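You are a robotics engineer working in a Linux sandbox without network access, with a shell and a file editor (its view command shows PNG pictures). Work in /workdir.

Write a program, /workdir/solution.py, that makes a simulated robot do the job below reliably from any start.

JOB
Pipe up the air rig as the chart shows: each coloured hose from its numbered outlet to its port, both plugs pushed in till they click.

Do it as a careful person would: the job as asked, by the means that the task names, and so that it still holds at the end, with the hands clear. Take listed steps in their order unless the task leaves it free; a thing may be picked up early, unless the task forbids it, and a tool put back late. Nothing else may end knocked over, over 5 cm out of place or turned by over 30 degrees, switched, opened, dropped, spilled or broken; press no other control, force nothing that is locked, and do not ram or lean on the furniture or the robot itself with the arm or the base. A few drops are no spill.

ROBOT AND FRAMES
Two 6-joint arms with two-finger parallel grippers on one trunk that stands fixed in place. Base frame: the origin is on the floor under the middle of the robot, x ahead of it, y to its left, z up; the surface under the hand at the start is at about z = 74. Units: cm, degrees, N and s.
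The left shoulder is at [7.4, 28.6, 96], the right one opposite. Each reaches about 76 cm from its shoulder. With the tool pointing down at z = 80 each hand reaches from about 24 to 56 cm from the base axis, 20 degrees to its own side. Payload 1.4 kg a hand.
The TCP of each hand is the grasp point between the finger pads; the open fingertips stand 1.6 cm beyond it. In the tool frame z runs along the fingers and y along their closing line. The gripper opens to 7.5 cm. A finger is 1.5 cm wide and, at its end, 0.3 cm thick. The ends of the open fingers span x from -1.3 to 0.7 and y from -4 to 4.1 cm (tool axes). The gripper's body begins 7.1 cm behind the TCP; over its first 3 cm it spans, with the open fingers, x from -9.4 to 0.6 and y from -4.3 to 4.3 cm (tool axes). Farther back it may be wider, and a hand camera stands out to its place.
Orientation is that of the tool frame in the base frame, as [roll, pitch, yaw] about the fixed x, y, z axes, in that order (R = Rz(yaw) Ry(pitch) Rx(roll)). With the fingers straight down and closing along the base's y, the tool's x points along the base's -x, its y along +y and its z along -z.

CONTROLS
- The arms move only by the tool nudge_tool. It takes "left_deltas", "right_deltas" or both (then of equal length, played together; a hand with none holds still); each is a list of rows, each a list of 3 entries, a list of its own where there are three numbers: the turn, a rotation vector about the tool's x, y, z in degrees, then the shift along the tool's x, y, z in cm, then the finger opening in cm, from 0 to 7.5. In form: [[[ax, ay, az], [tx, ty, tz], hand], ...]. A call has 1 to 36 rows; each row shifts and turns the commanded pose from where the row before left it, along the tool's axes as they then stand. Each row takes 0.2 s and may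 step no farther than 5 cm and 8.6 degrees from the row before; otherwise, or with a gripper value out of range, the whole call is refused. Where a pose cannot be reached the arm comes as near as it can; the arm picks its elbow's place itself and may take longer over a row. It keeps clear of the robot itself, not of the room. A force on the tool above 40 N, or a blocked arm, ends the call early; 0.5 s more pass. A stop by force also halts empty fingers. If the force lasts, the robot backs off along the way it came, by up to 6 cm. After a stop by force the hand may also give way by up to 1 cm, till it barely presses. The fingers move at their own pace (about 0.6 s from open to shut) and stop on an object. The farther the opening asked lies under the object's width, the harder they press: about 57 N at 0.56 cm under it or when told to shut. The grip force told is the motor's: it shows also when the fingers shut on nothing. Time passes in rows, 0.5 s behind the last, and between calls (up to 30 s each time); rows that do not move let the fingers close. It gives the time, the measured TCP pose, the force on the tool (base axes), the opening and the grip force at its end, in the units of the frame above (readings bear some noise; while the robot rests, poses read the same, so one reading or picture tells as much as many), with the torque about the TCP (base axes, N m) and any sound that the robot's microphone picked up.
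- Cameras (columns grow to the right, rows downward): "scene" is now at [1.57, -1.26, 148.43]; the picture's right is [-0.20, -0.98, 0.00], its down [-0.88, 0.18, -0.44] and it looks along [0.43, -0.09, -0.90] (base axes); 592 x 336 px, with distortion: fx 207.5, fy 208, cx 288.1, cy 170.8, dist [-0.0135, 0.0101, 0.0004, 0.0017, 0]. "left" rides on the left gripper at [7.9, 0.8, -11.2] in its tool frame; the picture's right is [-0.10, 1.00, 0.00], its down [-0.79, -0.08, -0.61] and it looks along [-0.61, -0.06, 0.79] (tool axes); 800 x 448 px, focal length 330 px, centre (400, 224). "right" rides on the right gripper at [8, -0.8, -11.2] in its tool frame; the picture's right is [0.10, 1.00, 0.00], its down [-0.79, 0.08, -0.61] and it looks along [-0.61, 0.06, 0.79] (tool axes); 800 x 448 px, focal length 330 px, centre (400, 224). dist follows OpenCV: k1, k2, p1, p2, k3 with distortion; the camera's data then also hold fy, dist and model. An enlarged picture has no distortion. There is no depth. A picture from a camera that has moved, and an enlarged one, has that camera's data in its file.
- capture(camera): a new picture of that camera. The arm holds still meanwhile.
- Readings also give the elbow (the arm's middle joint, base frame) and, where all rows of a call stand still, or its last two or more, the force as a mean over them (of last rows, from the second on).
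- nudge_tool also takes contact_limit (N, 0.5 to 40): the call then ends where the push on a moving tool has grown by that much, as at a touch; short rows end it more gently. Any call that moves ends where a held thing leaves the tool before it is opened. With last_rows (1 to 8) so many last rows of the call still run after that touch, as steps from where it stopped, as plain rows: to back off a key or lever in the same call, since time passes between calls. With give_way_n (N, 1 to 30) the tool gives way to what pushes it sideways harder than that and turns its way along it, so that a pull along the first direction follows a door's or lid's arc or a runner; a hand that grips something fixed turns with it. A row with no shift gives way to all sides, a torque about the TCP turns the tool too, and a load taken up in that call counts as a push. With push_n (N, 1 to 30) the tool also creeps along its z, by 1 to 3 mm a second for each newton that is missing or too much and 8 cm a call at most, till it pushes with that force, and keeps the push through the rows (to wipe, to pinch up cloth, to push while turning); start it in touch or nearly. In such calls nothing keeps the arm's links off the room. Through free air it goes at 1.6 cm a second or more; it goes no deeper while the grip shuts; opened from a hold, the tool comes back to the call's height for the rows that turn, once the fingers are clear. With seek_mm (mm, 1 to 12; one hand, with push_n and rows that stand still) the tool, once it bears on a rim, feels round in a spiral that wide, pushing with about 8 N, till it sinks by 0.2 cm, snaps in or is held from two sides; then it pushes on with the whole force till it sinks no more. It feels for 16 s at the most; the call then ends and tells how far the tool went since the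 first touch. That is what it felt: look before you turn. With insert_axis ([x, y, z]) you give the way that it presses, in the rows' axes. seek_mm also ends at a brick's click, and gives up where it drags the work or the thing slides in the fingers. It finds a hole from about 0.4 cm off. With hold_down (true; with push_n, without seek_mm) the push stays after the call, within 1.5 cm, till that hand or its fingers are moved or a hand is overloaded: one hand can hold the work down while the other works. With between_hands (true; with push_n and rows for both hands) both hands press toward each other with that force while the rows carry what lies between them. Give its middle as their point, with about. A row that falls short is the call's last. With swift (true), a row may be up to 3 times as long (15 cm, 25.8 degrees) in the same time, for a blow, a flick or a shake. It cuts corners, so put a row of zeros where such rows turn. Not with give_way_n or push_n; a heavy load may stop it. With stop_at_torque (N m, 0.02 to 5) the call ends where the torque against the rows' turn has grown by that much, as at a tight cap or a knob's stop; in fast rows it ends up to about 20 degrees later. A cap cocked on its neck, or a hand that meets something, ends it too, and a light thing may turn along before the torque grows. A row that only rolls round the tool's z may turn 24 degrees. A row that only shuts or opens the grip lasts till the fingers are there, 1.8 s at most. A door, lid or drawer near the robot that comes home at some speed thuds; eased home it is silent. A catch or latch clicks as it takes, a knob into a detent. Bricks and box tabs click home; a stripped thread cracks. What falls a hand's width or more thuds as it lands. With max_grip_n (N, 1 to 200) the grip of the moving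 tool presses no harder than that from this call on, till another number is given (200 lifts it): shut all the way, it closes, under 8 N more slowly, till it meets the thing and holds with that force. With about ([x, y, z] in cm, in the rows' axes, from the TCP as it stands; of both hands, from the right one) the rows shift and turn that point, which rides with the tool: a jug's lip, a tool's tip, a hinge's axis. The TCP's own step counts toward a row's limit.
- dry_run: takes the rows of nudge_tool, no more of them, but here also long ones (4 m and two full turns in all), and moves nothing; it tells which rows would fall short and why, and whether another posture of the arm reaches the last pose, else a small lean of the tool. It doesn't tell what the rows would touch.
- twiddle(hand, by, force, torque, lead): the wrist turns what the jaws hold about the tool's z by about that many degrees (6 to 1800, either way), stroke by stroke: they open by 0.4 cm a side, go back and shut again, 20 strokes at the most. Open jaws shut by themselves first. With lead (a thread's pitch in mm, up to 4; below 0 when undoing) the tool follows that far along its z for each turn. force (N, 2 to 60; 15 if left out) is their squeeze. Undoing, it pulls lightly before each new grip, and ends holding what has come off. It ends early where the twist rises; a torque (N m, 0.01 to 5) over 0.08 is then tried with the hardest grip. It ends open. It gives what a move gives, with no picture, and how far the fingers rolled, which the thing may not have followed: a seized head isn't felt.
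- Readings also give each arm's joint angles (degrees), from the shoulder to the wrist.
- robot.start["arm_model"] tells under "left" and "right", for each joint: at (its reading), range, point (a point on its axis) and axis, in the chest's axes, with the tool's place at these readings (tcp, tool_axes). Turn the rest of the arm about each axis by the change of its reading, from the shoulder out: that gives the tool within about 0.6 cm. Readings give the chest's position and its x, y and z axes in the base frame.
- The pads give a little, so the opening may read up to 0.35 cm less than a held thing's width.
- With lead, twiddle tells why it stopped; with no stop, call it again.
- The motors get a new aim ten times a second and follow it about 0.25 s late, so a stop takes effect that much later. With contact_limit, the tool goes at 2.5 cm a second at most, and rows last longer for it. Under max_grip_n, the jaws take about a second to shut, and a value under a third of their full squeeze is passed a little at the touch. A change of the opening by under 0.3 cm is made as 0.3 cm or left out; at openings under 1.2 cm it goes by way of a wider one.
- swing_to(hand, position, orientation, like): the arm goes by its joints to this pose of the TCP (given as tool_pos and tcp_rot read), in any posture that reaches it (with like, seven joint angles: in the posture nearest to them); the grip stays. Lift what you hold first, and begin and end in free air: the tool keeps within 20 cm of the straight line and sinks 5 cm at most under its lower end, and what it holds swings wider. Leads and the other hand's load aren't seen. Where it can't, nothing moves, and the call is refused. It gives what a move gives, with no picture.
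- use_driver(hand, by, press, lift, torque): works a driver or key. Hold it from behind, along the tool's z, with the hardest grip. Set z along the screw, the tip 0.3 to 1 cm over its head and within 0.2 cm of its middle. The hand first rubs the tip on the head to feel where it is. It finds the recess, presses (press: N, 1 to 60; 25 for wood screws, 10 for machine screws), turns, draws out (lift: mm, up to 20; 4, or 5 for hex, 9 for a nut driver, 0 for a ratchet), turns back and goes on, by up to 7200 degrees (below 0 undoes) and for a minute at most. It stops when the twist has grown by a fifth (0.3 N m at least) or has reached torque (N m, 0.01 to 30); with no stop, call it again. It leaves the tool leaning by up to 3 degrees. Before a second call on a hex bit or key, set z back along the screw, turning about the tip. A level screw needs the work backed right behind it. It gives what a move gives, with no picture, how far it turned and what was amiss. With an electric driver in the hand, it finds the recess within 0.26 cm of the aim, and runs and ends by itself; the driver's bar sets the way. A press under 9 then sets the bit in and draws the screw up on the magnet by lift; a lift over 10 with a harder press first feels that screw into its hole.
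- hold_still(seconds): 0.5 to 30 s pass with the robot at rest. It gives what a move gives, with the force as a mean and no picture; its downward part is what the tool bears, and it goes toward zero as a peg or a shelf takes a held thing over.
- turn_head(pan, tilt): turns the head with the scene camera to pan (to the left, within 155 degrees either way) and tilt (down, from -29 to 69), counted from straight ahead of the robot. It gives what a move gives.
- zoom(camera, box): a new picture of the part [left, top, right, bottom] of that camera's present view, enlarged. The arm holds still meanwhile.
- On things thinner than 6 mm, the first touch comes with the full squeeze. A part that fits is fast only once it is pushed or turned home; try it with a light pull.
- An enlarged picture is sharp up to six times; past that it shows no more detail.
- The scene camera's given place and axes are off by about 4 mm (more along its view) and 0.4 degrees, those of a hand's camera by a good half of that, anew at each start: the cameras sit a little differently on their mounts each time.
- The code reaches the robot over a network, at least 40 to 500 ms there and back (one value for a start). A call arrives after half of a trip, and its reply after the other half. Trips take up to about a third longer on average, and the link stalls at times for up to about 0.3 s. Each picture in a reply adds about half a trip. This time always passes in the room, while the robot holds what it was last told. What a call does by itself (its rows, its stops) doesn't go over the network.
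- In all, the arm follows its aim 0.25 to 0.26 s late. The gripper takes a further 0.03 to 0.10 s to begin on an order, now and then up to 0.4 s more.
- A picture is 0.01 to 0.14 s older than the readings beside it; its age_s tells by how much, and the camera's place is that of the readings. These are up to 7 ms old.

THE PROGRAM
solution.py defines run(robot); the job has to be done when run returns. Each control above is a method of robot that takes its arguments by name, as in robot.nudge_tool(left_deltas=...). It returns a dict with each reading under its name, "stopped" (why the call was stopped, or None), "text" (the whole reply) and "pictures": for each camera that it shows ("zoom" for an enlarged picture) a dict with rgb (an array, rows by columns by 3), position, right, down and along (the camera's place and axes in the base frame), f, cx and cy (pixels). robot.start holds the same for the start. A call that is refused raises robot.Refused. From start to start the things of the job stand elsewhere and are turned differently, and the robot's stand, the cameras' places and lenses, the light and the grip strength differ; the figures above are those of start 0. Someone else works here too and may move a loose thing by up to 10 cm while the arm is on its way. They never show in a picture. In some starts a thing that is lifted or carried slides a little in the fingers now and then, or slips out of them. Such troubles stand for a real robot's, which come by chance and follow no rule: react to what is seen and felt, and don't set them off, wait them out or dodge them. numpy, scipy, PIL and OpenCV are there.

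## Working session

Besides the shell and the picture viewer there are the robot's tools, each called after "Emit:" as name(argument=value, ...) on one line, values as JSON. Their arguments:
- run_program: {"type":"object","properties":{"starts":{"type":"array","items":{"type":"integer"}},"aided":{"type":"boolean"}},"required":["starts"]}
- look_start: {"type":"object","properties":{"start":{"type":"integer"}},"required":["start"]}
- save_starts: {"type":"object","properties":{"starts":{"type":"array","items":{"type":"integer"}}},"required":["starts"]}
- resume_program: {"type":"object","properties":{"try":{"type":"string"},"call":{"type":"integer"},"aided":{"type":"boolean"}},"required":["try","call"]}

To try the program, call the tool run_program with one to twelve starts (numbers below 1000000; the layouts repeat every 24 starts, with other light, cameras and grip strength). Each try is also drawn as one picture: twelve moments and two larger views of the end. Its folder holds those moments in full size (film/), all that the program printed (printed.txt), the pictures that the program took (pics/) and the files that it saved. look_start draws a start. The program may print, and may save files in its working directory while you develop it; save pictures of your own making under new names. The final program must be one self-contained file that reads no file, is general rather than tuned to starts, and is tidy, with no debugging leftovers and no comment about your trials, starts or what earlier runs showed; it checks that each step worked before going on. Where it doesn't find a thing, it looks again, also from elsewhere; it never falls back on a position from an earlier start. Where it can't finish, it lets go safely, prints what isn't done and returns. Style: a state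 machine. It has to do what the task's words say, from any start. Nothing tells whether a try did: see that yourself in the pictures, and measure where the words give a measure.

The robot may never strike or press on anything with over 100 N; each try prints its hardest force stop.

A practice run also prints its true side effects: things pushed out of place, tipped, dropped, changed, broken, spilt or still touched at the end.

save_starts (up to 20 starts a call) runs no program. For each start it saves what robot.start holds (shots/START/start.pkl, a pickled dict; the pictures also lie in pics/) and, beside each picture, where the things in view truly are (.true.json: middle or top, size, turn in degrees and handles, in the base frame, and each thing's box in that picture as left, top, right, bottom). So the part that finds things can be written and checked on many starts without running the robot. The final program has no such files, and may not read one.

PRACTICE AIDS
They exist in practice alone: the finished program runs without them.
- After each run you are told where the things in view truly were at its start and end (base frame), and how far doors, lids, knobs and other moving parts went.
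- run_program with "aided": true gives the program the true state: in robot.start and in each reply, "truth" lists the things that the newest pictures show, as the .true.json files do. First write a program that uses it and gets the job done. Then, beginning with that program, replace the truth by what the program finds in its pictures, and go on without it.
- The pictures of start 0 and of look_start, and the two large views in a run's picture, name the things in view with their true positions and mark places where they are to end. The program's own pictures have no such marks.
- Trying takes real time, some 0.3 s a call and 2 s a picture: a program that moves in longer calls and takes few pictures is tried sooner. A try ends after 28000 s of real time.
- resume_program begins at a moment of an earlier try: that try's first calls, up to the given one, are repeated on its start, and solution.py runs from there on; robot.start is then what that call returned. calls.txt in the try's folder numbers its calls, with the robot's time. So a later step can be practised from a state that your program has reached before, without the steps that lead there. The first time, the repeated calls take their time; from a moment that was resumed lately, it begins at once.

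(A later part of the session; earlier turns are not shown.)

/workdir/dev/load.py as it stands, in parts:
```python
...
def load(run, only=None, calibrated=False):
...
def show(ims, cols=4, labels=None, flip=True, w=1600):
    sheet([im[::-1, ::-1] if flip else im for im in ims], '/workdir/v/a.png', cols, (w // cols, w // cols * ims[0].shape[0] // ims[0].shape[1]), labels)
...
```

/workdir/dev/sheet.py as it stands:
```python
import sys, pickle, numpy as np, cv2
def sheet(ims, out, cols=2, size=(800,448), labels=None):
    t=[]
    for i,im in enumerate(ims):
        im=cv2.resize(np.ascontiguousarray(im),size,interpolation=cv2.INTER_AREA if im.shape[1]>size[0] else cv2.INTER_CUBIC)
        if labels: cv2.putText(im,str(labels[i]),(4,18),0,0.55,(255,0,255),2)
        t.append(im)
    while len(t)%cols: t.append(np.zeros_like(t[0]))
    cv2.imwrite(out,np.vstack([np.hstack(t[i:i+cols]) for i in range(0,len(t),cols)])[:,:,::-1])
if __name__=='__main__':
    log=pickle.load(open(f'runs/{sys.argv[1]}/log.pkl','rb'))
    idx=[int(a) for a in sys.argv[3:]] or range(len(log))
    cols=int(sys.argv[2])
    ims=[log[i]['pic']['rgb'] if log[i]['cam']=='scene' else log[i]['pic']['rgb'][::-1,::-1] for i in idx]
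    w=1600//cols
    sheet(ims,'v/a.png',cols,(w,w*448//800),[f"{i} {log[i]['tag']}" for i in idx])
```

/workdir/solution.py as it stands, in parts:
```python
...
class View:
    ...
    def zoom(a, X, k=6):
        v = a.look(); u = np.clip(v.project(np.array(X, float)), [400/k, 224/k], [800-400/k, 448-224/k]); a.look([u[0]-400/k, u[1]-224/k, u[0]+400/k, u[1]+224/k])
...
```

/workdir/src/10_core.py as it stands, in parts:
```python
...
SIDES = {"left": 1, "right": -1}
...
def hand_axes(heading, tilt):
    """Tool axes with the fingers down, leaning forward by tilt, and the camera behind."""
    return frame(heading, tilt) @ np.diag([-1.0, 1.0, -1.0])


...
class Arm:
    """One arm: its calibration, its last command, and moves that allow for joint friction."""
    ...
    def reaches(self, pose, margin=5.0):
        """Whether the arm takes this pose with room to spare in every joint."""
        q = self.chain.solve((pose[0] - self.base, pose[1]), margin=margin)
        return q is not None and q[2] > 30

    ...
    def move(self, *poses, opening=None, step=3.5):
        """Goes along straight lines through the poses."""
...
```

View /workdir/v/a.png

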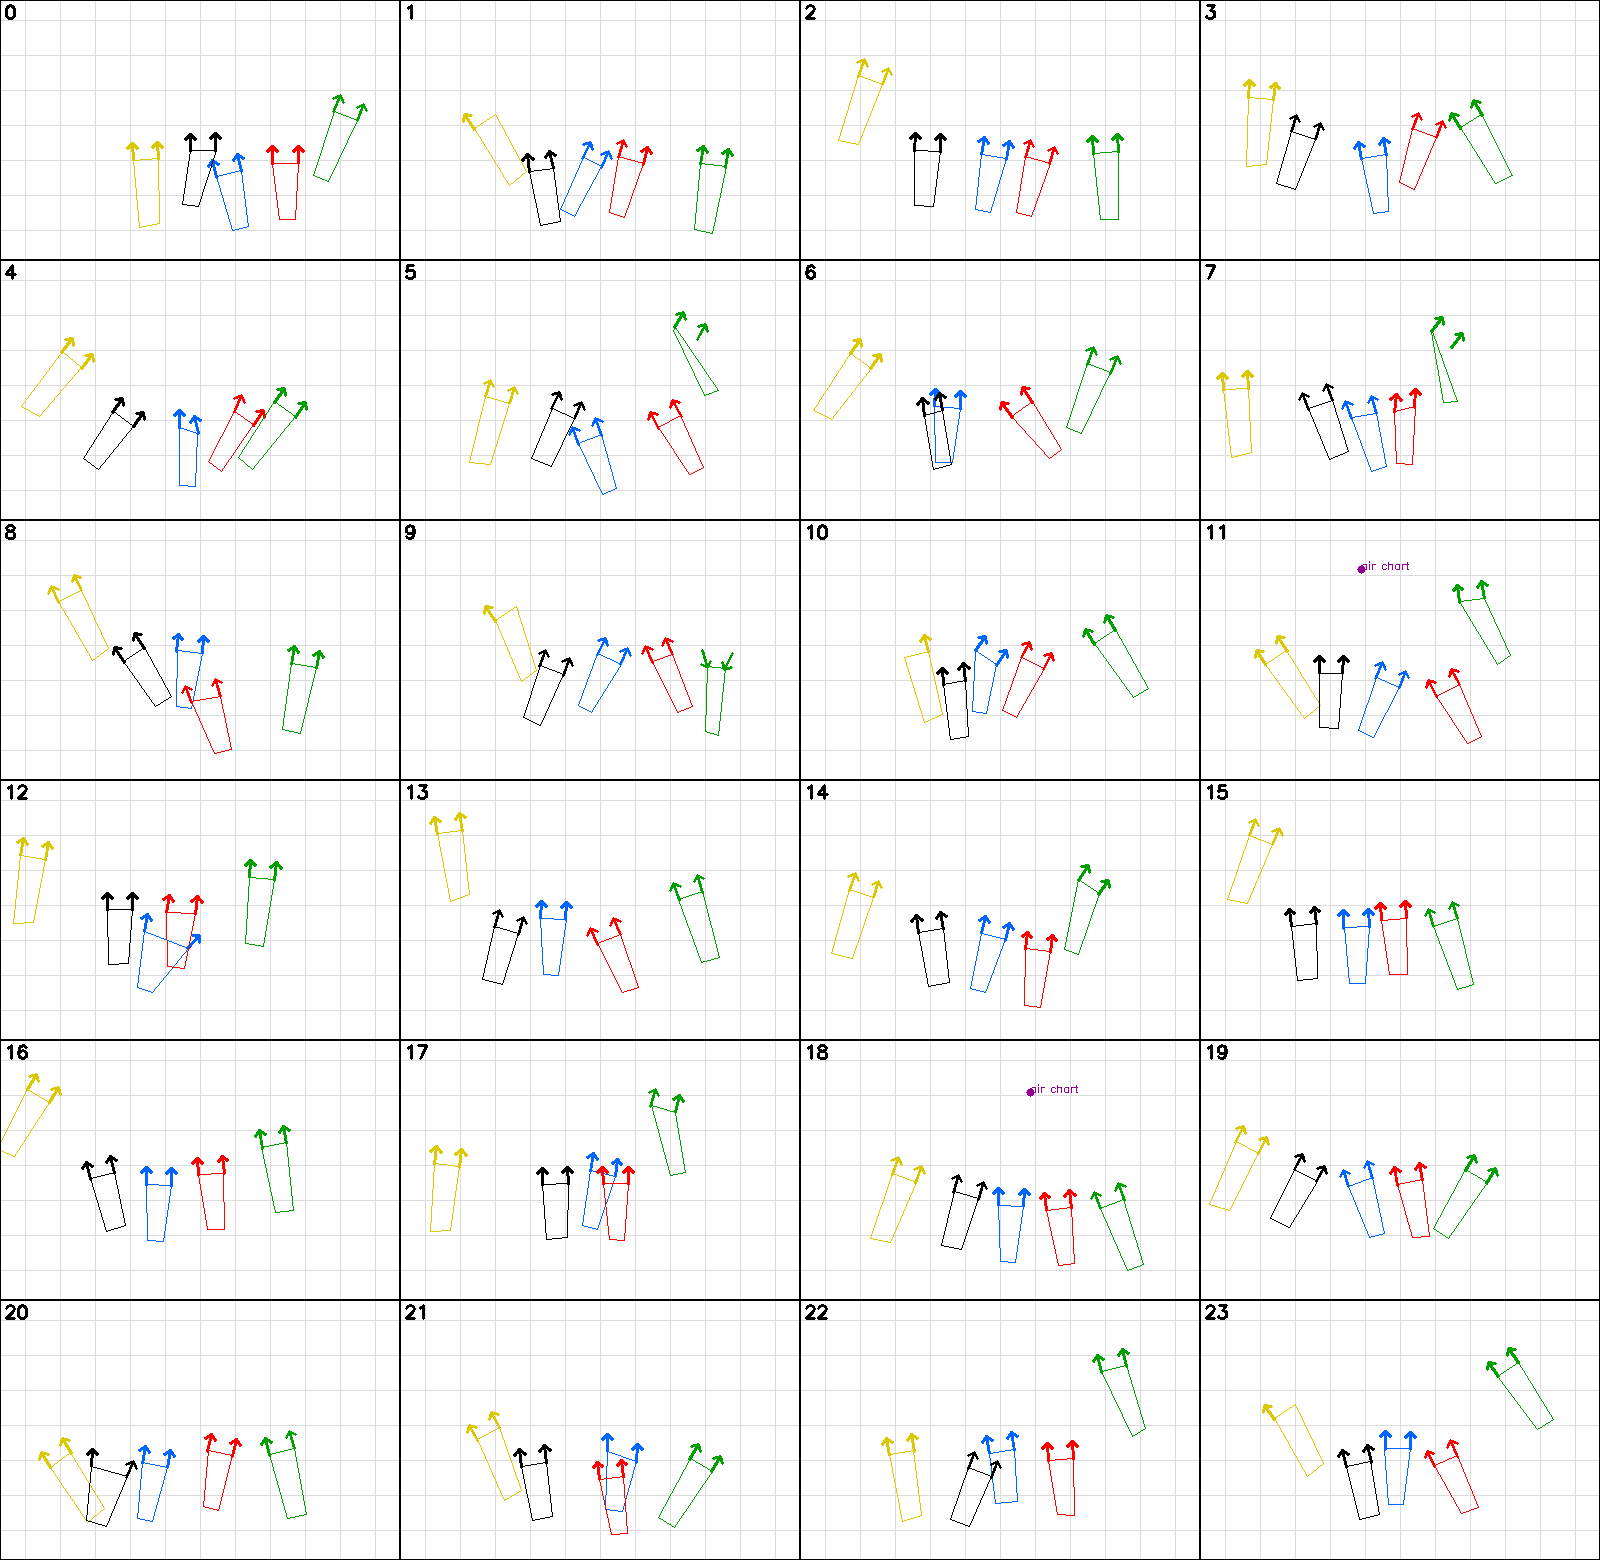

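```bash
cd /workdir
cat > dev/exp_scene.py <<'E'
def run(robot):
    arms = {s: Arm(robot, s) for s in SIDES}
    P = lambda x, y, z, h, t: (np.array([x, y, z], float), hand_axes(h, t))
    for s, k in SIDES.items(): arms[s].move(P(24, 44*k, 95, 0, 5), opening=7.5)
    r = robot.turn_head(pan=0, tilt=60)
    print(list(r['pictures']))
    pic = robot.capture(camera='scene')['pictures']['scene']
    A = np.array([pic[k] for k in ('right', 'down', 'along')]).T
    def box(c, w):
        l = (np.array(c, float) - pic['position']) @ A
        u = pic['f'] * l[:2] / l[2] + [pic['cx'], pic['cy']]
        h = np.array([w, w * 336 / 592]) / 2 * pic['f'] / l[2]
        return [int(round(x)) for x in (*(u - h), *(u + h))]
    for c, w in (((44, 5, 74), 130), ((42, 32, 74), 80), ((42, -22, 74), 80), ((38, 5, 74), 60), ((75, 10, 87), 70)):
        z = robot.zoom(camera='scene', box=box(c, w))['pictures']['zoom']
        print(box(c, w), z['rgb'].shape, z['f'], z['cx'], z['cy'], z['along'])
    z = robot.zoom(camera='scene', box=[200, 100, 320, 220])['pictures']['zoom']; print(z['rgb'].shape, z['f'])
E
cat src/10_core.py dev/exp_scene.py > solution.py
```

```text
(no output)
```

Emit:
run_program(starts=[6,16], aided=true)

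```text
start 6: the program crashed; ended at 4 s after 3 calls; force stops 0; side effects: none; picture: runs/018_start6/film.png
truly, at the start (base frame, cm): blue air hose middle [34.6, 15.5, 74.3]; blue hose plug middle [46.3, 18.5, 74.6], turned -93.0 degrees; blue hose plug middle [45.6, 11.2, 74.6], turned -91.0 degrees; red air hose middle [35.7, -11.5, 74.3]; red hose plug middle [42.9, -2.0, 74.6], turned -55.0 degrees; red hose plug middle [47.1, -7.9, 74.6], turned -55.0 degrees; yellow air hose middle [48.2, 46.2, 74.3]; yellow hose plug middle [61.0, 41.3, 74.6], turned -126.0 degrees; yellow hose plug middle [56.7, 35.5, 74.6], turned -126.0 degrees; black air hose middle [33.1, 17.5, 74.4]; black hose plug middle [43.6, 21.8, 74.6], turned -84.0 degrees; black hose plug middle [45.1, 16.9, 74.6], turned -79.0 degrees; green air hose middle [44.8, -24.3, 74.3]; green hose plug middle [58.3, -25.9, 74.6], turned -112.0 degrees; green hose plug middle [55.7, -32.6, 74.6], turned -112.0 degrees
truly, at the end (base frame, cm): blue air hose middle [34.6, 15.5, 74.3]; blue hose plug middle [46.3, 18.5, 74.6], turned -93.0 degrees; blue hose plug middle [45.6, 11.2, 74.6], turned -91.0 degrees; red air hose middle [35.7, -11.5, 74.3]; red hose plug middle [42.9, -2.0, 74.6], turned -55.0 degrees; red hose plug middle [47.1, -7.9, 74.6], turned -55.0 degrees; yellow air hose middle [48.2, 46.2, 74.3]; yellow hose plug middle [61.0, 41.3, 74.6], turned -126.0 degrees; yellow hose plug middle [56.7, 35.5, 74.6], turned -126.0 degrees; black air hose middle [33.1, 17.5, 74.4]; black hose plug middle [43.6, 21.8, 74.6], turned -84.0 degrees; black hose plug middle [45.1, 16.9, 74.6], turned -79.0 degrees; green air hose middle [44.8, -24.3, 74.3]; green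 hose plug middle [58.3, -25.9, 74.6], turned -112.0 degrees; green hose plug middle [55.7, -32.6, 74.6], turned -112.0 degrees
Traceback (most recent call last):
  File "solution.py", line 312, in run
    r = robot.turn_head(pan=0, tilt=60)
Refused: no such method

start 16: the program crashed; ended at 4 s after 3 calls; force stops 0; side effects: none; picture: runs/018_start16/film.png
truly, at the start (base frame, cm): blue air hose middle [35.2, 12.2, 74.3]; blue hose plug middle [46.7, 15.3, 74.6], turned -92.0 degrees; blue hose plug middle [46.4, 8.1, 74.6], turned -92.0 degrees; red air hose middle [38.4, -3.9, 74.3]; red hose plug middle [49.5, 0.5, 74.6], turned -86.0 degrees; red hose plug middle [50.0, -6.7, 74.6], turned -86.0 degrees; yellow air hose middle [60.5, 51.8, 74.3]; yellow hose plug middle [73.6, 48.0, 74.6], turned -122.0 degrees; yellow hose plug middle [69.9, 41.8, 74.6], turned -122.0 degrees; black air hose middle [38.2, 25.6, 74.3]; black hose plug middle [48.3, 31.9, 74.6], turned -75.0 degrees; black hose plug middle [50.1, 25.0, 74.6], turned -75.0 degrees; green air hose middle [44.9, -23.0, 74.3]; green hose plug middle [57.3, -17.3, 74.6], turned -80.0 degrees; green hose plug middle [58.5, -24.4, 74.6], turned -80.0 degrees
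truly, at the end (base frame, cm): blue air hose middle [35.2, 12.2, 74.3]; blue hose plug middle [46.7, 15.3, 74.6], turned -92.0 degrees; blue hose plug middle [46.4, 8.1, 74.6], turned -92.0 degrees; red air hose middle [38.4, -3.9, 74.3]; red hose plug middle [49.5, 0.5, 74.6], turned -86.0 degrees; red hose plug middle [50.0, -6.7, 74.6], turned -86.0 degrees; yellow air hose middle [60.5, 51.8, 74.3]; yellow hose plug middle [73.6, 48.0, 74.6], turned -122.0 degrees; yellow hose plug middle [69.9, 41.8, 74.6], turned -122.0 degrees; black air hose middle [38.2, 25.6, 74.3]; black hose plug middle [48.3, 31.9, 74.6], turned -75.0 degrees; black hose plug middle [50.1, 25.0, 74.6], turned -75.0 degrees; green air hose middle [44.9, -23.0, 74.3]; green hose plug middle [57.3, -17.3, 74.6], turned -80.0 degrees; green hose plug middle [58.5, -24.4, 74.6], turned -80.0 degrees
Traceback (most recent call last):
  File "solution.py", line 312, in run
    r = robot.turn_head(pan=0, tilt=60)
Refused: no such method
```

```bash
cd /workdir && sed -i '/turn_head/d;/print(list(r/d' dev/exp_scene.py && cat src/10_core.py dev/exp_scene.py > solution.py && tail -18 solution.py && python - <<'E'
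import pickle
for n in range(24):
    s=pickle.load(open(f'/workdir/shots/{n}/start.pkl','rb'))
    p=s['pictures']['scene']
    print(n,s['head pan, tilt'],[round(x,1) for x in p['position']],round(p['f']),end=' | ')
E
```

```text
        size = np.array(self.rgb.shape[1::-1])
        return ((pixels >= border) & (pixels <= size - 1 - border)).all(axis=-1)

def run(robot):
    arms = {s: Arm(robot, s) for s in SIDES}
    P = lambda x, y, z, h, t: (np.array([x, y, z], float), hand_axes(h, t))
    for s, k in SIDES.items(): arms[s].move(P(24, 44*k, 95, 0, 5), opening=7.5)
    pic = robot.capture(camera='scene')['pictures']['scene']
    A = np.array([pic[k] for k in ('right', 'down', 'along')]).T
    def box(c, w):
        l = (np.array(c, float) - pic['position']) @ A
        u = pic['f'] * l[:2] / l[2] + [pic['cx'], pic['cy']]
        h = np.array([w, w * 336 / 592]) / 2 * pic['f'] / l[2]
        return [int(round(x)) for x in (*(u - h), *(u + h))]
    for c, w in (((44, 5, 74), 130), ((42, 32, 74), 80), ((42, -22, 74), 80), ((38, 5, 74), 60), ((75, 10, 87), 70)):
        z = robot.zoom(camera='scene', box=box(c, w))['pictures']['zoom']
        print(box(c, w), z['rgb'].shape, z['f'], z['cx'], z['cy'], z['along'])
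    z = robot.zoom(camera='scene', box=[200, 100, 320, 220])['pictures']['zoom']; print(z['rgb'].shape, z['f'])
0 [-11.6, 63.7] [np.float64(1.6), np.float64(-1.3), np.float64(148.4)] 208 | Traceback (most recent call last):
  File "<stdin>", line 5, in <module>
KeyError: 'head pan, tilt'
```

Emit:
run_program(starts=[6,16], aided=true)

```text
start 6: the program crashed; ended at 5 s after 5 calls; force stops 0; side effects: none; picture: runs/019_start6/film.png
truly, at the start (base frame, cm): blue air hose middle [34.6, 15.5, 74.3]; blue hose plug middle [46.3, 18.5, 74.6], turned -93.0 degrees; blue hose plug middle [45.6, 11.2, 74.6], turned -91.0 degrees; red air hose middle [35.7, -11.5, 74.3]; red hose plug middle [42.9, -2.0, 74.6], turned -55.0 degrees; red hose plug middle [47.1, -7.9, 74.6], turned -55.0 degrees; yellow air hose middle [48.2, 46.2, 74.3]; yellow hose plug middle [61.0, 41.3, 74.6], turned -126.0 degrees; yellow hose plug middle [56.7, 35.5, 74.6], turned -126.0 degrees; black air hose middle [33.1, 17.5, 74.4]; black hose plug middle [43.6, 21.8, 74.6], turned -84.0 degrees; black hose plug middle [45.1, 16.9, 74.6], turned -79.0 degrees; green air hose middle [44.8, -24.3, 74.3]; green hose plug middle [58.3, -25.9, 74.6], turned -112.0 degrees; green hose plug middle [55.7, -32.6, 74.6], turned -112.0 degrees
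truly, at the end (base frame, cm): blue air hose middle [34.6, 15.5, 74.3]; blue hose plug middle [46.3, 18.5, 74.6], turned -93.0 degrees; blue hose plug middle [45.6, 11.2, 74.6], turned -91.0 degrees; red air hose middle [35.7, -11.5, 74.3]; red hose plug middle [42.9, -2.0, 74.6], turned -55.0 degrees; red hose plug middle [47.1, -7.9, 74.6], turned -55.0 degrees; yellow air hose middle [48.2, 46.2, 74.3]; yellow hose plug middle [61.0, 41.3, 74.6], turned -126.0 degrees; yellow hose plug middle [56.7, 35.5, 74.6], turned -126.0 degrees; black air hose middle [33.1, 17.5, 74.4]; black hose plug middle [43.6, 21.8, 74.6], turned -84.0 degrees; black hose plug middle [45.1, 16.9, 74.6], turned -79.0 degrees; green air hose middle [44.8, -24.3, 74.3]; green hose plug middle [58.3, -25.9, 74.6], turned -112.0 degrees; green hose plug middle [55.7, -32.6, 74.6], turned -112.0 degrees
[37, 15, 535, 298] (335, 592, 3) 502.6 299.4 184.3 [ 0.1838 -0.4297 -0.8841]
Traceback (most recent call last):
  File "solution.py", line 320, in run
    z = robot.zoom(camera='scene', box=box(c, w))['pictures']['zoom']
        ~~~~~~~~~~^^^^^^^^^^^^^^^^^^^^^^^^^^^^^^^
Refused: 349 is not a number from 0 to 336

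start 16: the program crashed; ended at 5 s after 4 calls; force stops 0; side effects: none; picture: runs/019_start16/film.png
truly, at the start (base frame, cm): blue air hose middle [35.2, 12.2, 74.3]; blue hose plug middle [46.7, 15.3, 74.6], turned -92.0 degrees; blue hose plug middle [46.4, 8.1, 74.6], turned -92.0 degrees; red air hose middle [38.4, -3.9, 74.3]; red hose plug middle [49.5, 0.5, 74.6], turned -86.0 degrees; red hose plug middle [50.0, -6.7, 74.6], turned -86.0 degrees; yellow air hose middle [60.5, 51.8, 74.3]; yellow hose plug middle [73.6, 48.0, 74.6], turned -122.0 degrees; yellow hose plug middle [69.9, 41.8, 74.6], turned -122.0 degrees; black air hose middle [38.2, 25.6, 74.3]; black hose plug middle [48.3, 31.9, 74.6], turned -75.0 degrees; black hose plug middle [50.1, 25.0, 74.6], turned -75.0 degrees; green air hose middle [44.9, -23.0, 74.3]; green hose plug middle [57.3, -17.3, 74.6], turned -80.0 degrees; green hose plug middle [58.5, -24.4, 74.6], turned -80.0 degrees
truly, at the end (base frame, cm): blue air hose middle [35.2, 12.2, 74.3]; blue hose plug middle [46.7, 15.3, 74.6], turned -92.0 degrees; blue hose plug middle [46.4, 8.1, 74.6], turned -92.0 degrees; red air hose middle [38.4, -3.9, 74.3]; red hose plug middle [49.5, 0.5, 74.6], turned -86.0 degrees; red hose plug middle [50.0, -6.7, 74.6], turned -86.0 degrees; yellow air hose middle [60.5, 51.8, 74.3]; yellow hose plug middle [73.6, 48.0, 74.6], turned -122.0 degrees; yellow hose plug middle [69.9, 41.8, 74.6], turned -122.0 degrees; black air hose middle [38.2, 25.6, 74.3]; black hose plug middle [48.3, 31.9, 74.6], turned -75.0 degrees; black hose plug middle [50.1, 25.0, 74.6], turned -75.0 degrees; green air hose middle [44.9, -23.0, 74.3]; green hose plug middle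 [57.3, -17.3, 74.6], turned -80.0 degrees; green hose plug middle [58.5, -24.4, 74.6], turned -80.0 degrees
Traceback (most recent call last):
  File "solution.py", line 320, in run
    z = robot.zoom(camera='scene', box=box(c, w))['pictures']['zoom']
        ~~~~~~~~~~^^^^^^^^^^^^^^^^^^^^^^^^^^^^^^^
Refused: 339 is not a number from 0 to 336
```

```bash
cd /workdir && python - <<'E'
import pickle, sys, numpy as np
sys.path.insert(0,'dev')
from sheet import sheet
ims=[]
for n in range(24):
    s=pickle.load(open(f'/workdir/shots/{n}/start.pkl','rb'))
    p=s['pictures']['scene']
    print(n,s.get('head pan, tilt'),np.round(p['position'],1),np.round(p['along'],2),round(p['f']))
    ims.append(p['rgb'])
sheet(ims,'v/a.png',4,(400,227),list(range(24)))
E
```

```text
0 [-11.6, 63.7] [  1.6  -1.3 148.4] [ 0.43 -0.09 -0.9 ] 208
1 None [  9.4 -73.8 140.3] [ 0.23  0.75 -0.62] 408
2 None [  6.1 -80.9 117.7] [ 0.32  0.88 -0.34] 402
3 None [ 13.  -16.2 184. ] [ 0.18  0.21 -0.96] 314
4 None [  5.1 -75.2 114.6] [ 0.35  0.87 -0.34] 448
5 None [ 10.2 -82.4 115.4] [ 0.45  0.84 -0.3 ] 439
6 None [ 21.7  55.7 170.8] [ 0.18 -0.43 -0.88] 427
7 None [ -5.2 -72.5 127.3] [ 0.45  0.82 -0.35] 448
8 None [ -4.8 -73.3 117. ] [ 0.48  0.8  -0.35] 448
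9 None [ 23.2 -13.3 185.4] [ 0.13  0.17 -0.98] 236
10 None [ 12.2 -13.2 179.4] [ 0.29  0.13 -0.95] 386
11 None [ 13.5   4.  184.4] [ 0.18 -0.07 -0.98] 396
12 None [ 14.3  -9.6 191.3] [ 0.29  0.13 -0.95] 410
13 None [ 15.6 -10.5 191.3] [ 0.26  0.14 -0.96] 414
14 None [ -4.5 -72.4 128.4] [ 0.42  0.78 -0.47] 448
15 None [ 16.1 -21.  186.7] [ 0.23  0.34 -0.91] 432
16 None [ 24.8 -20.2 191.7] [ 0.16  0.31 -0.94] 421
17 None [ 13.9 -87.2 109.4] [ 0.35  0.91 -0.21] 448
18 None [  8.5 -81.1 124.3] [ 0.3   0.85 -0.44] 367
19 None [ 24.   -4.2 183.9] [ 0.15  0.18 -0.97] 378
20 None [  3.3  -9.5 179.4] [ 0.44  0.08 -0.89] 448
21 None [-17.2 -92.  159.2] [ 0.38  0.73 -0.57] 448
22 None [ -3.   16.4 214.3] [ 0.3  -0.11 -0.95] 448
23 None [  4.7 -33.3 214.1] [ 0.26  0.22 -0.94] 448
```

View /workdir/v/a.png

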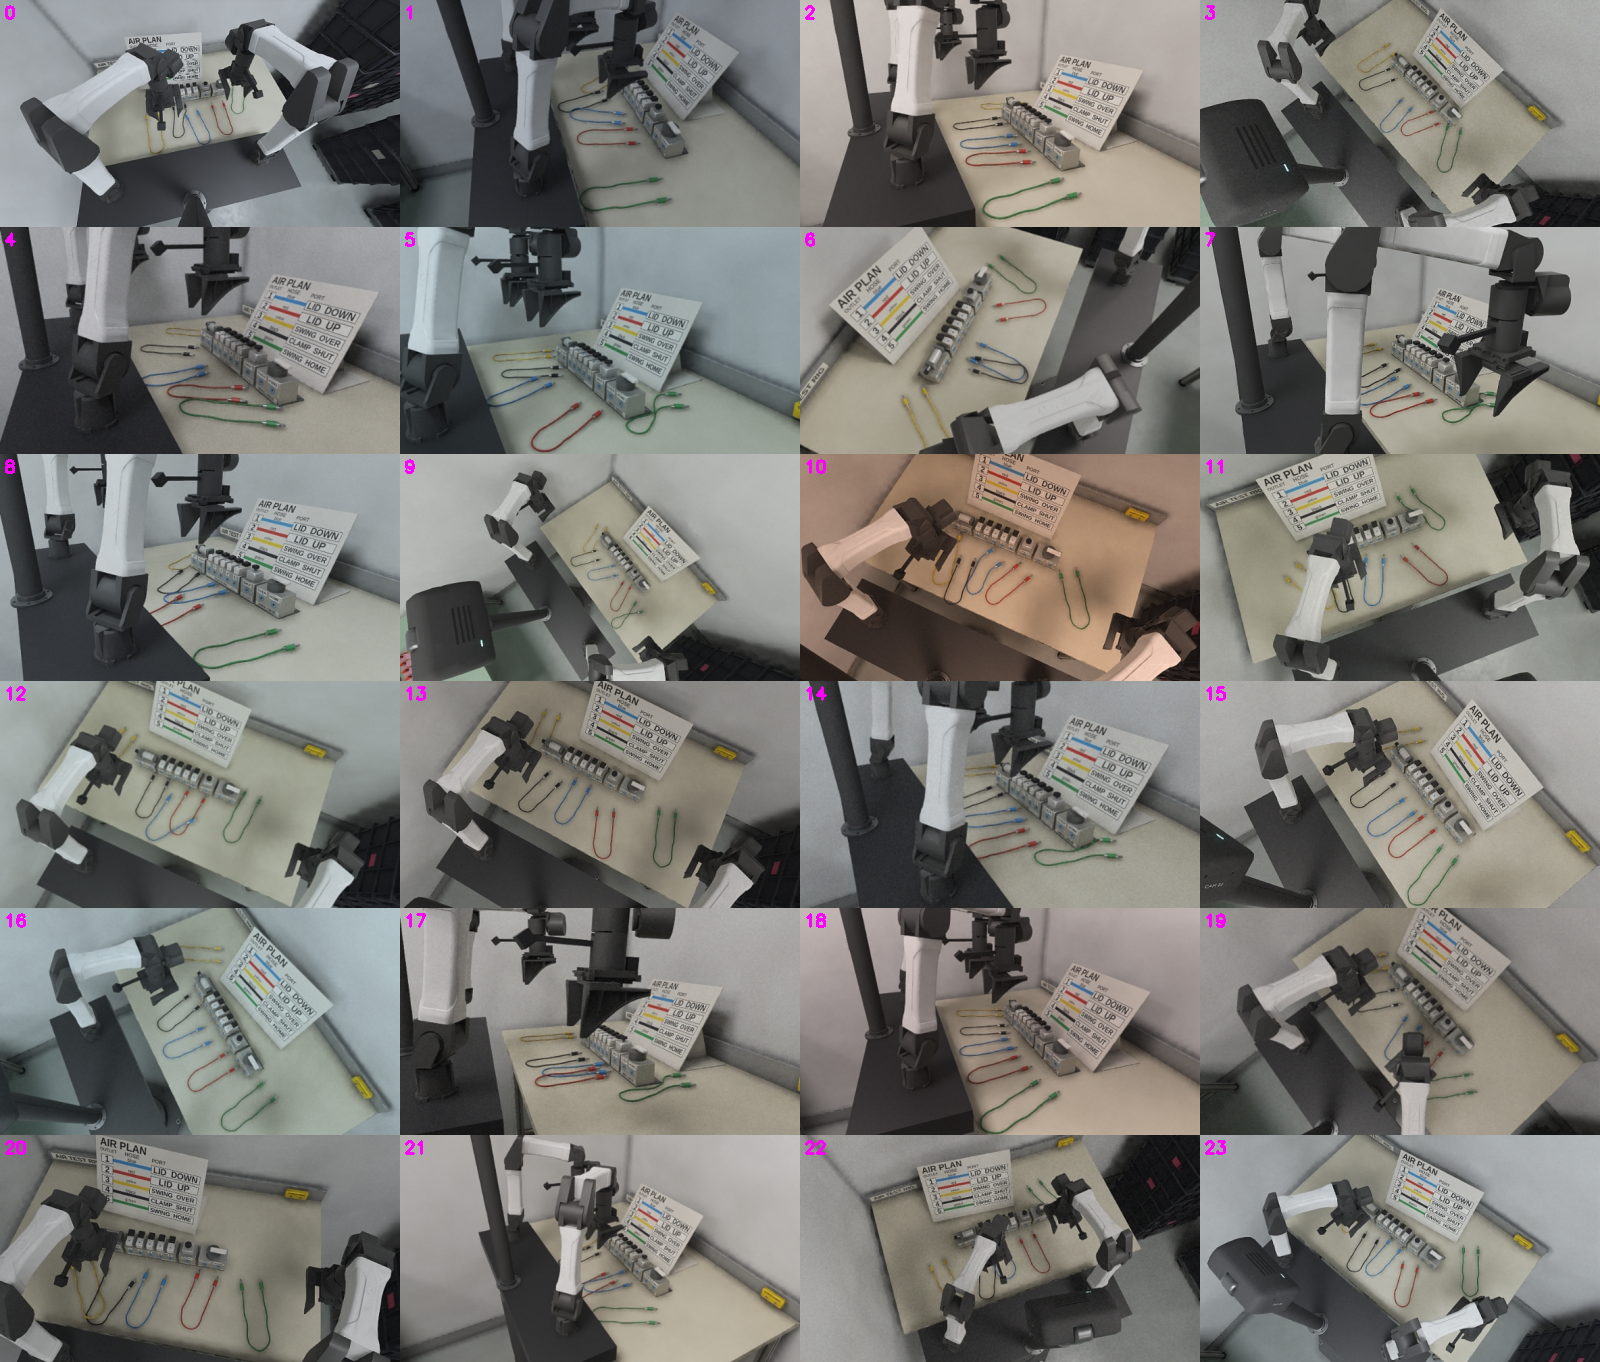

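```bash
cd /workdir && cd dev && OMP_NUM_THREADS=1 python - <<'E'
from load import *
arms,V=load('016_start6')
show([V[i].rgb for i in (0,1,2,3,4,6)],2,[0,1,2,3,4,6])
c=arms['left'].chain; print(c.range, c.points[0], arms['right'].chain.points[0])
for z in (88,94,100,106):
  for x in (20,26,32,40):
    print(z,x,[ (t, y) for t in (-30,-20,-10,0) for y in (0,20,45) if arms['left'].reaches((np.array([x,y,z*1.]),hand_axes(0,t)))])
E
```

```text
[[-148.  173.]
 [ -88.  118.]
 [   2.  175.]
 [ -88.   88.]
 [   2.  178.]
 [-118.  118.]] [ 6.01 29.99 91.89] [  6.01 -30.01  91.89]
88 20 [(-30, 0), (-30, 20), (-30, 45), (-20, 0), (-20, 20), (-20, 45), (-10, 0), (-10, 20), (-10, 45), (0, 0), (0, 20), (0, 45)]
88 26 [(-30, 20), (-30, 45), (-20, 0), (-20, 20), (-20, 45), (-10, 0), (-10, 20), (-10, 45), (0, 0), (0, 20), (0, 45)]
88 32 [(-20, 20), (-20, 45), (-10, 0), (-10, 20), (-10, 45), (0, 0), (0, 20), (0, 45)]
88 40 [(-10, 20), (-10, 45), (0, 0), (0, 20), (0, 45)]
94 20 [(-20, 0), (-20, 20), (-20, 45), (-10, 0), (-10, 20), (-10, 45), (0, 0), (0, 20), (0, 45)]
94 26 [(-20, 20), (-20, 45), (-10, 0), (-10, 20), (-10, 45), (0, 0), (0, 20), (0, 45)]
94 32 [(-10, 20), (-10, 45), (0, 0), (0, 20), (0, 45)]
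94 40 [(0, 20), (0, 45)]
100 20 [(0, 0), (0, 20), (0, 45)]
100 26 [(0, 20), (0, 45)]
100 32 [(0, 20), (0, 45)]
100 40 []
106 20 []
106 26 []
106 32 []
106 40 []
```

View /workdir/v/a.png

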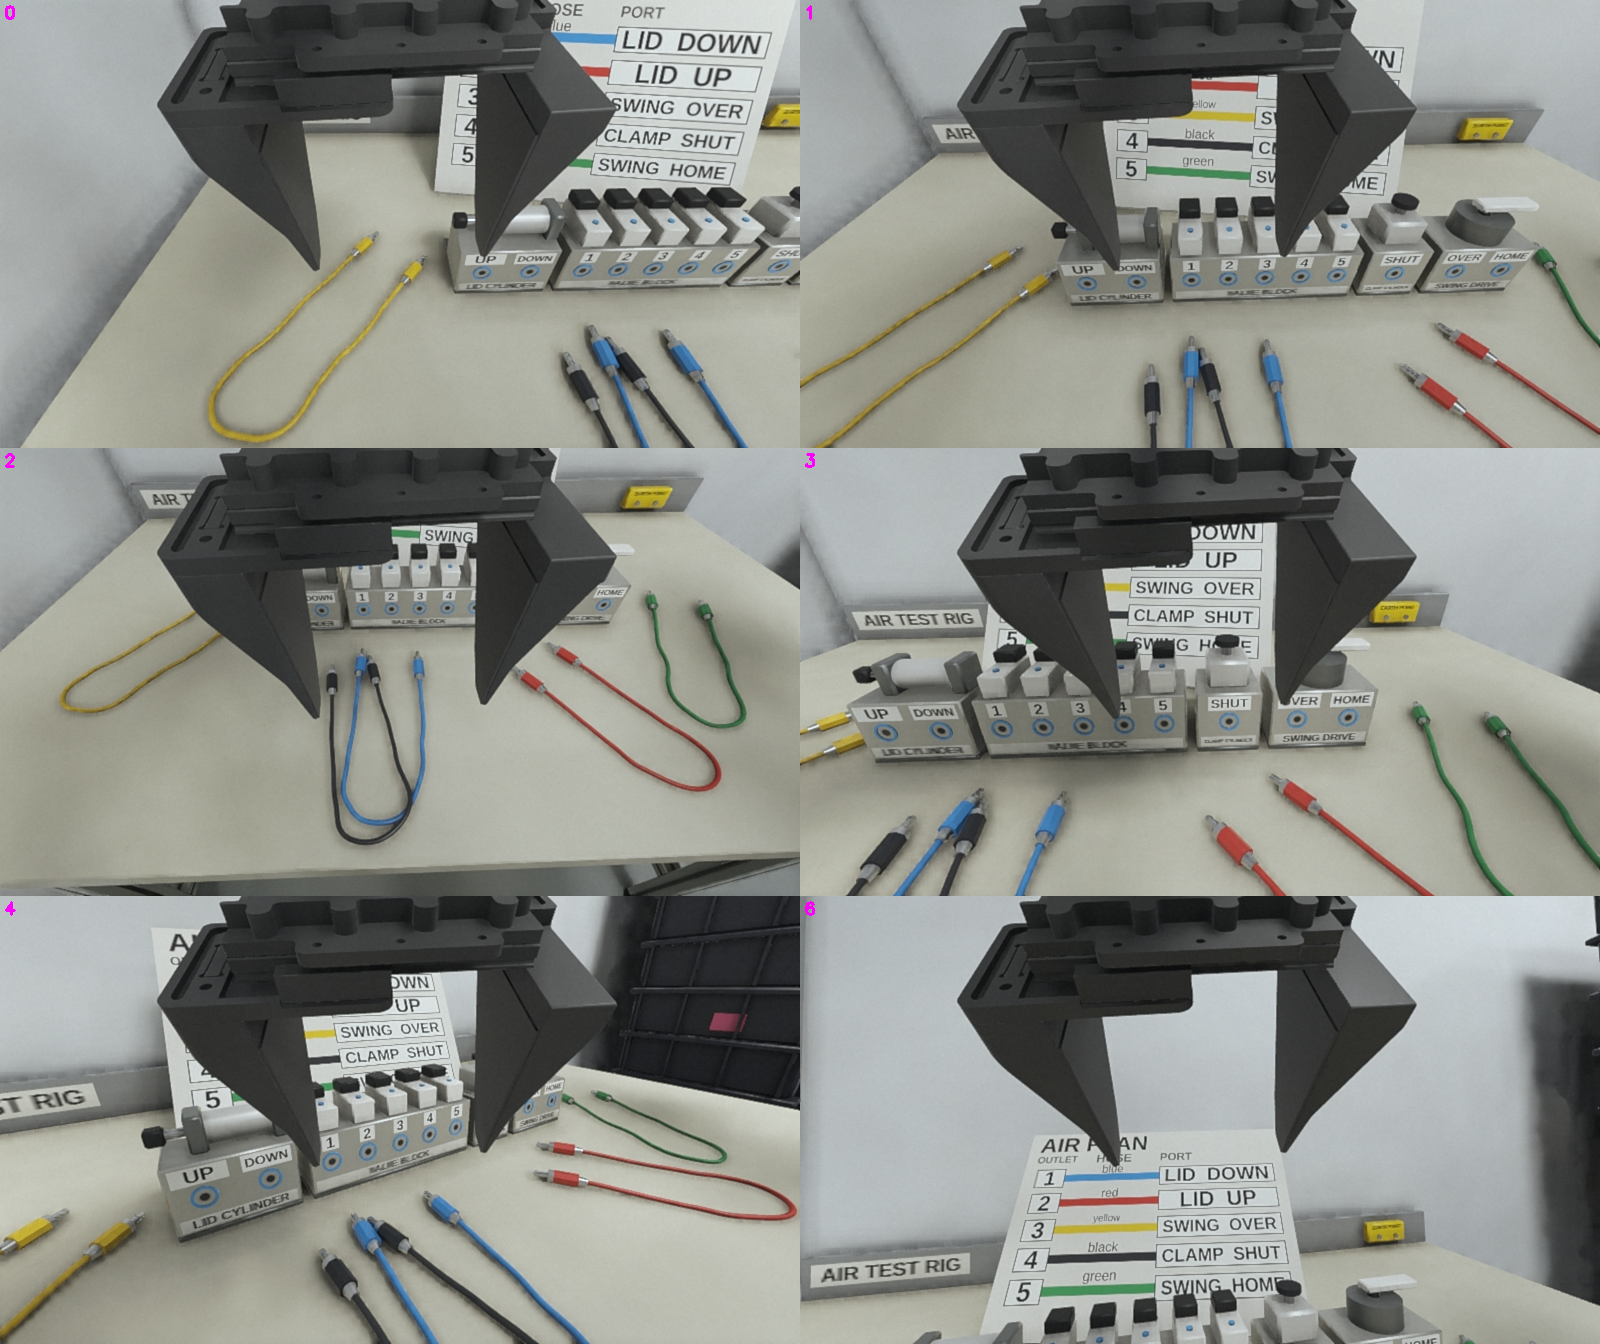

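```bash
cd /workdir && for r in runs/016_start*; do echo $r $(stat -c '%y' $r/solution.py $r/log.pkl $r/film.png | cut -c12-19) $(tail -1 $r/printed.txt); done; head -20 runs/016_start1/calls.txt; cat runs/016_start1/pics/*right.png.json 2>/dev/null | head -5; ls runs/016_start1/pics | head
```

```text
runs/016_start1 16:51:21 16:51:44 00:00:00 calls 32 t 42.7 cpu 0.7
runs/016_start10 16:51:36 16:51:59 00:00:00 calls 32 t 41.4 cpu 0.7
runs/016_start11 16:51:22 16:51:45 00:00:00 calls 32 t 42.9 cpu 0.7
runs/016_start12 16:51:36 16:51:56 00:00:00 calls 32 t 40.2 cpu 0.7
runs/016_start2 16:51:11 16:51:37 00:00:00 calls 32 t 58.8 cpu 0.7
runs/016_start3 16:51:23 16:51:47 00:00:00 calls 32 t 48.3 cpu 0.7
runs/016_start4 16:51:36 16:52:01 00:00:00 calls 32 t 53.3 cpu 0.7
runs/016_start5 16:51:11 16:51:36 00:00:00 calls 32 t 56.1 cpu 0.7
runs/016_start6 16:51:11 16:51:39 00:00:00 calls 32 t 53.4 cpu 0.7
runs/016_start7 16:51:22 16:51:46 00:00:00 calls 32 t 46.7 cpu 0.7
runs/016_start8 16:51:36 16:51:56 00:00:00 calls 32 t 41.4 cpu 0.7
runs/016_start9 16:51:10 16:51:34 00:00:00 calls 32 t 52.4 cpu 0.7
1 2.6 s nudge_tool
2 5.2 s nudge_tool
3 7.2 s nudge_tool
4 7.2 s capture
5 9.4 s nudge_tool
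6 9.5 s capture
7 11.5 s nudge_tool
8 11.6 s capture
9 13.8 s nudge_tool
10 13.8 s capture
11 16.0 s nudge_tool
12 16.1 s capture
13 18.5 s nudge_tool
14 18.6 s capture
15 20.8 s nudge_tool
16 20.9 s capture
17 23.9 s nudge_tool
18 25.9 s nudge_tool
19 25.9 s capture
20 28.2 s nudge_tool
000_left.json
000_left.png
000_right.json
000_right.png
000_scene.json
000_scene.png
005_left.json
005_left.png
007_left.json
007_left.png
```

```bash
cd /workdir && python - <<'E'
import pickle,sys
sys.path.insert(0,'dev')
from sheet import sheet
ims=[];lab=[]
for r in ('010_start0','011_start0','015_start0'):
    log=pickle.load(open(f'runs/{r}/log.pkl','rb'))
    print(r,[(i,l['tag'],l['cam'],round(l['pic']['f'])) for i,l in enumerate(log)])
E
python dev/sheet.py 010_start0 3 | head
```

```text
010_start0 [(0, 'above', 'right', 330), (1, 'touch', 'right', 1968), (2, 'swept', 'right', 1968), (3, 'pushed', 'right', 1319), (4, 'open', 'right', 1319), (5, 'away', 'right', 330)]
011_start0 [(0, 'above', 'right', 330), (1, '0 0.25', 'right', 1968), (2, '0 0.25 pushed', 'right', 1968), (3, '-0.1 0.25', 'right', 1968), (4, '-0.1 0.25 pushed', 'right', 1968), (5, '0 0.35', 'right', 1968), (6, '0 0.35 pushed', 'right', 1968), (7, '0.1 0.3', 'right', 1968), (8, '0.1 0.3 pushed', 'right', 1968), (9, 'pushed', 'right', 1319), (10, 'open', 'right', 1319), (11, 'away', 'right', 330)]
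015_start0 [(0, 'above', 'right', 330), (1, 'pushed', 'right', 1319), (2, 'open', 'right', 1319), (3, 'away', 'right', 330), (4, '', 'right', 330), (5, '', 'right', 1319), (6, '', 'right', 1319), (7, '', 'right', 1319)]
```

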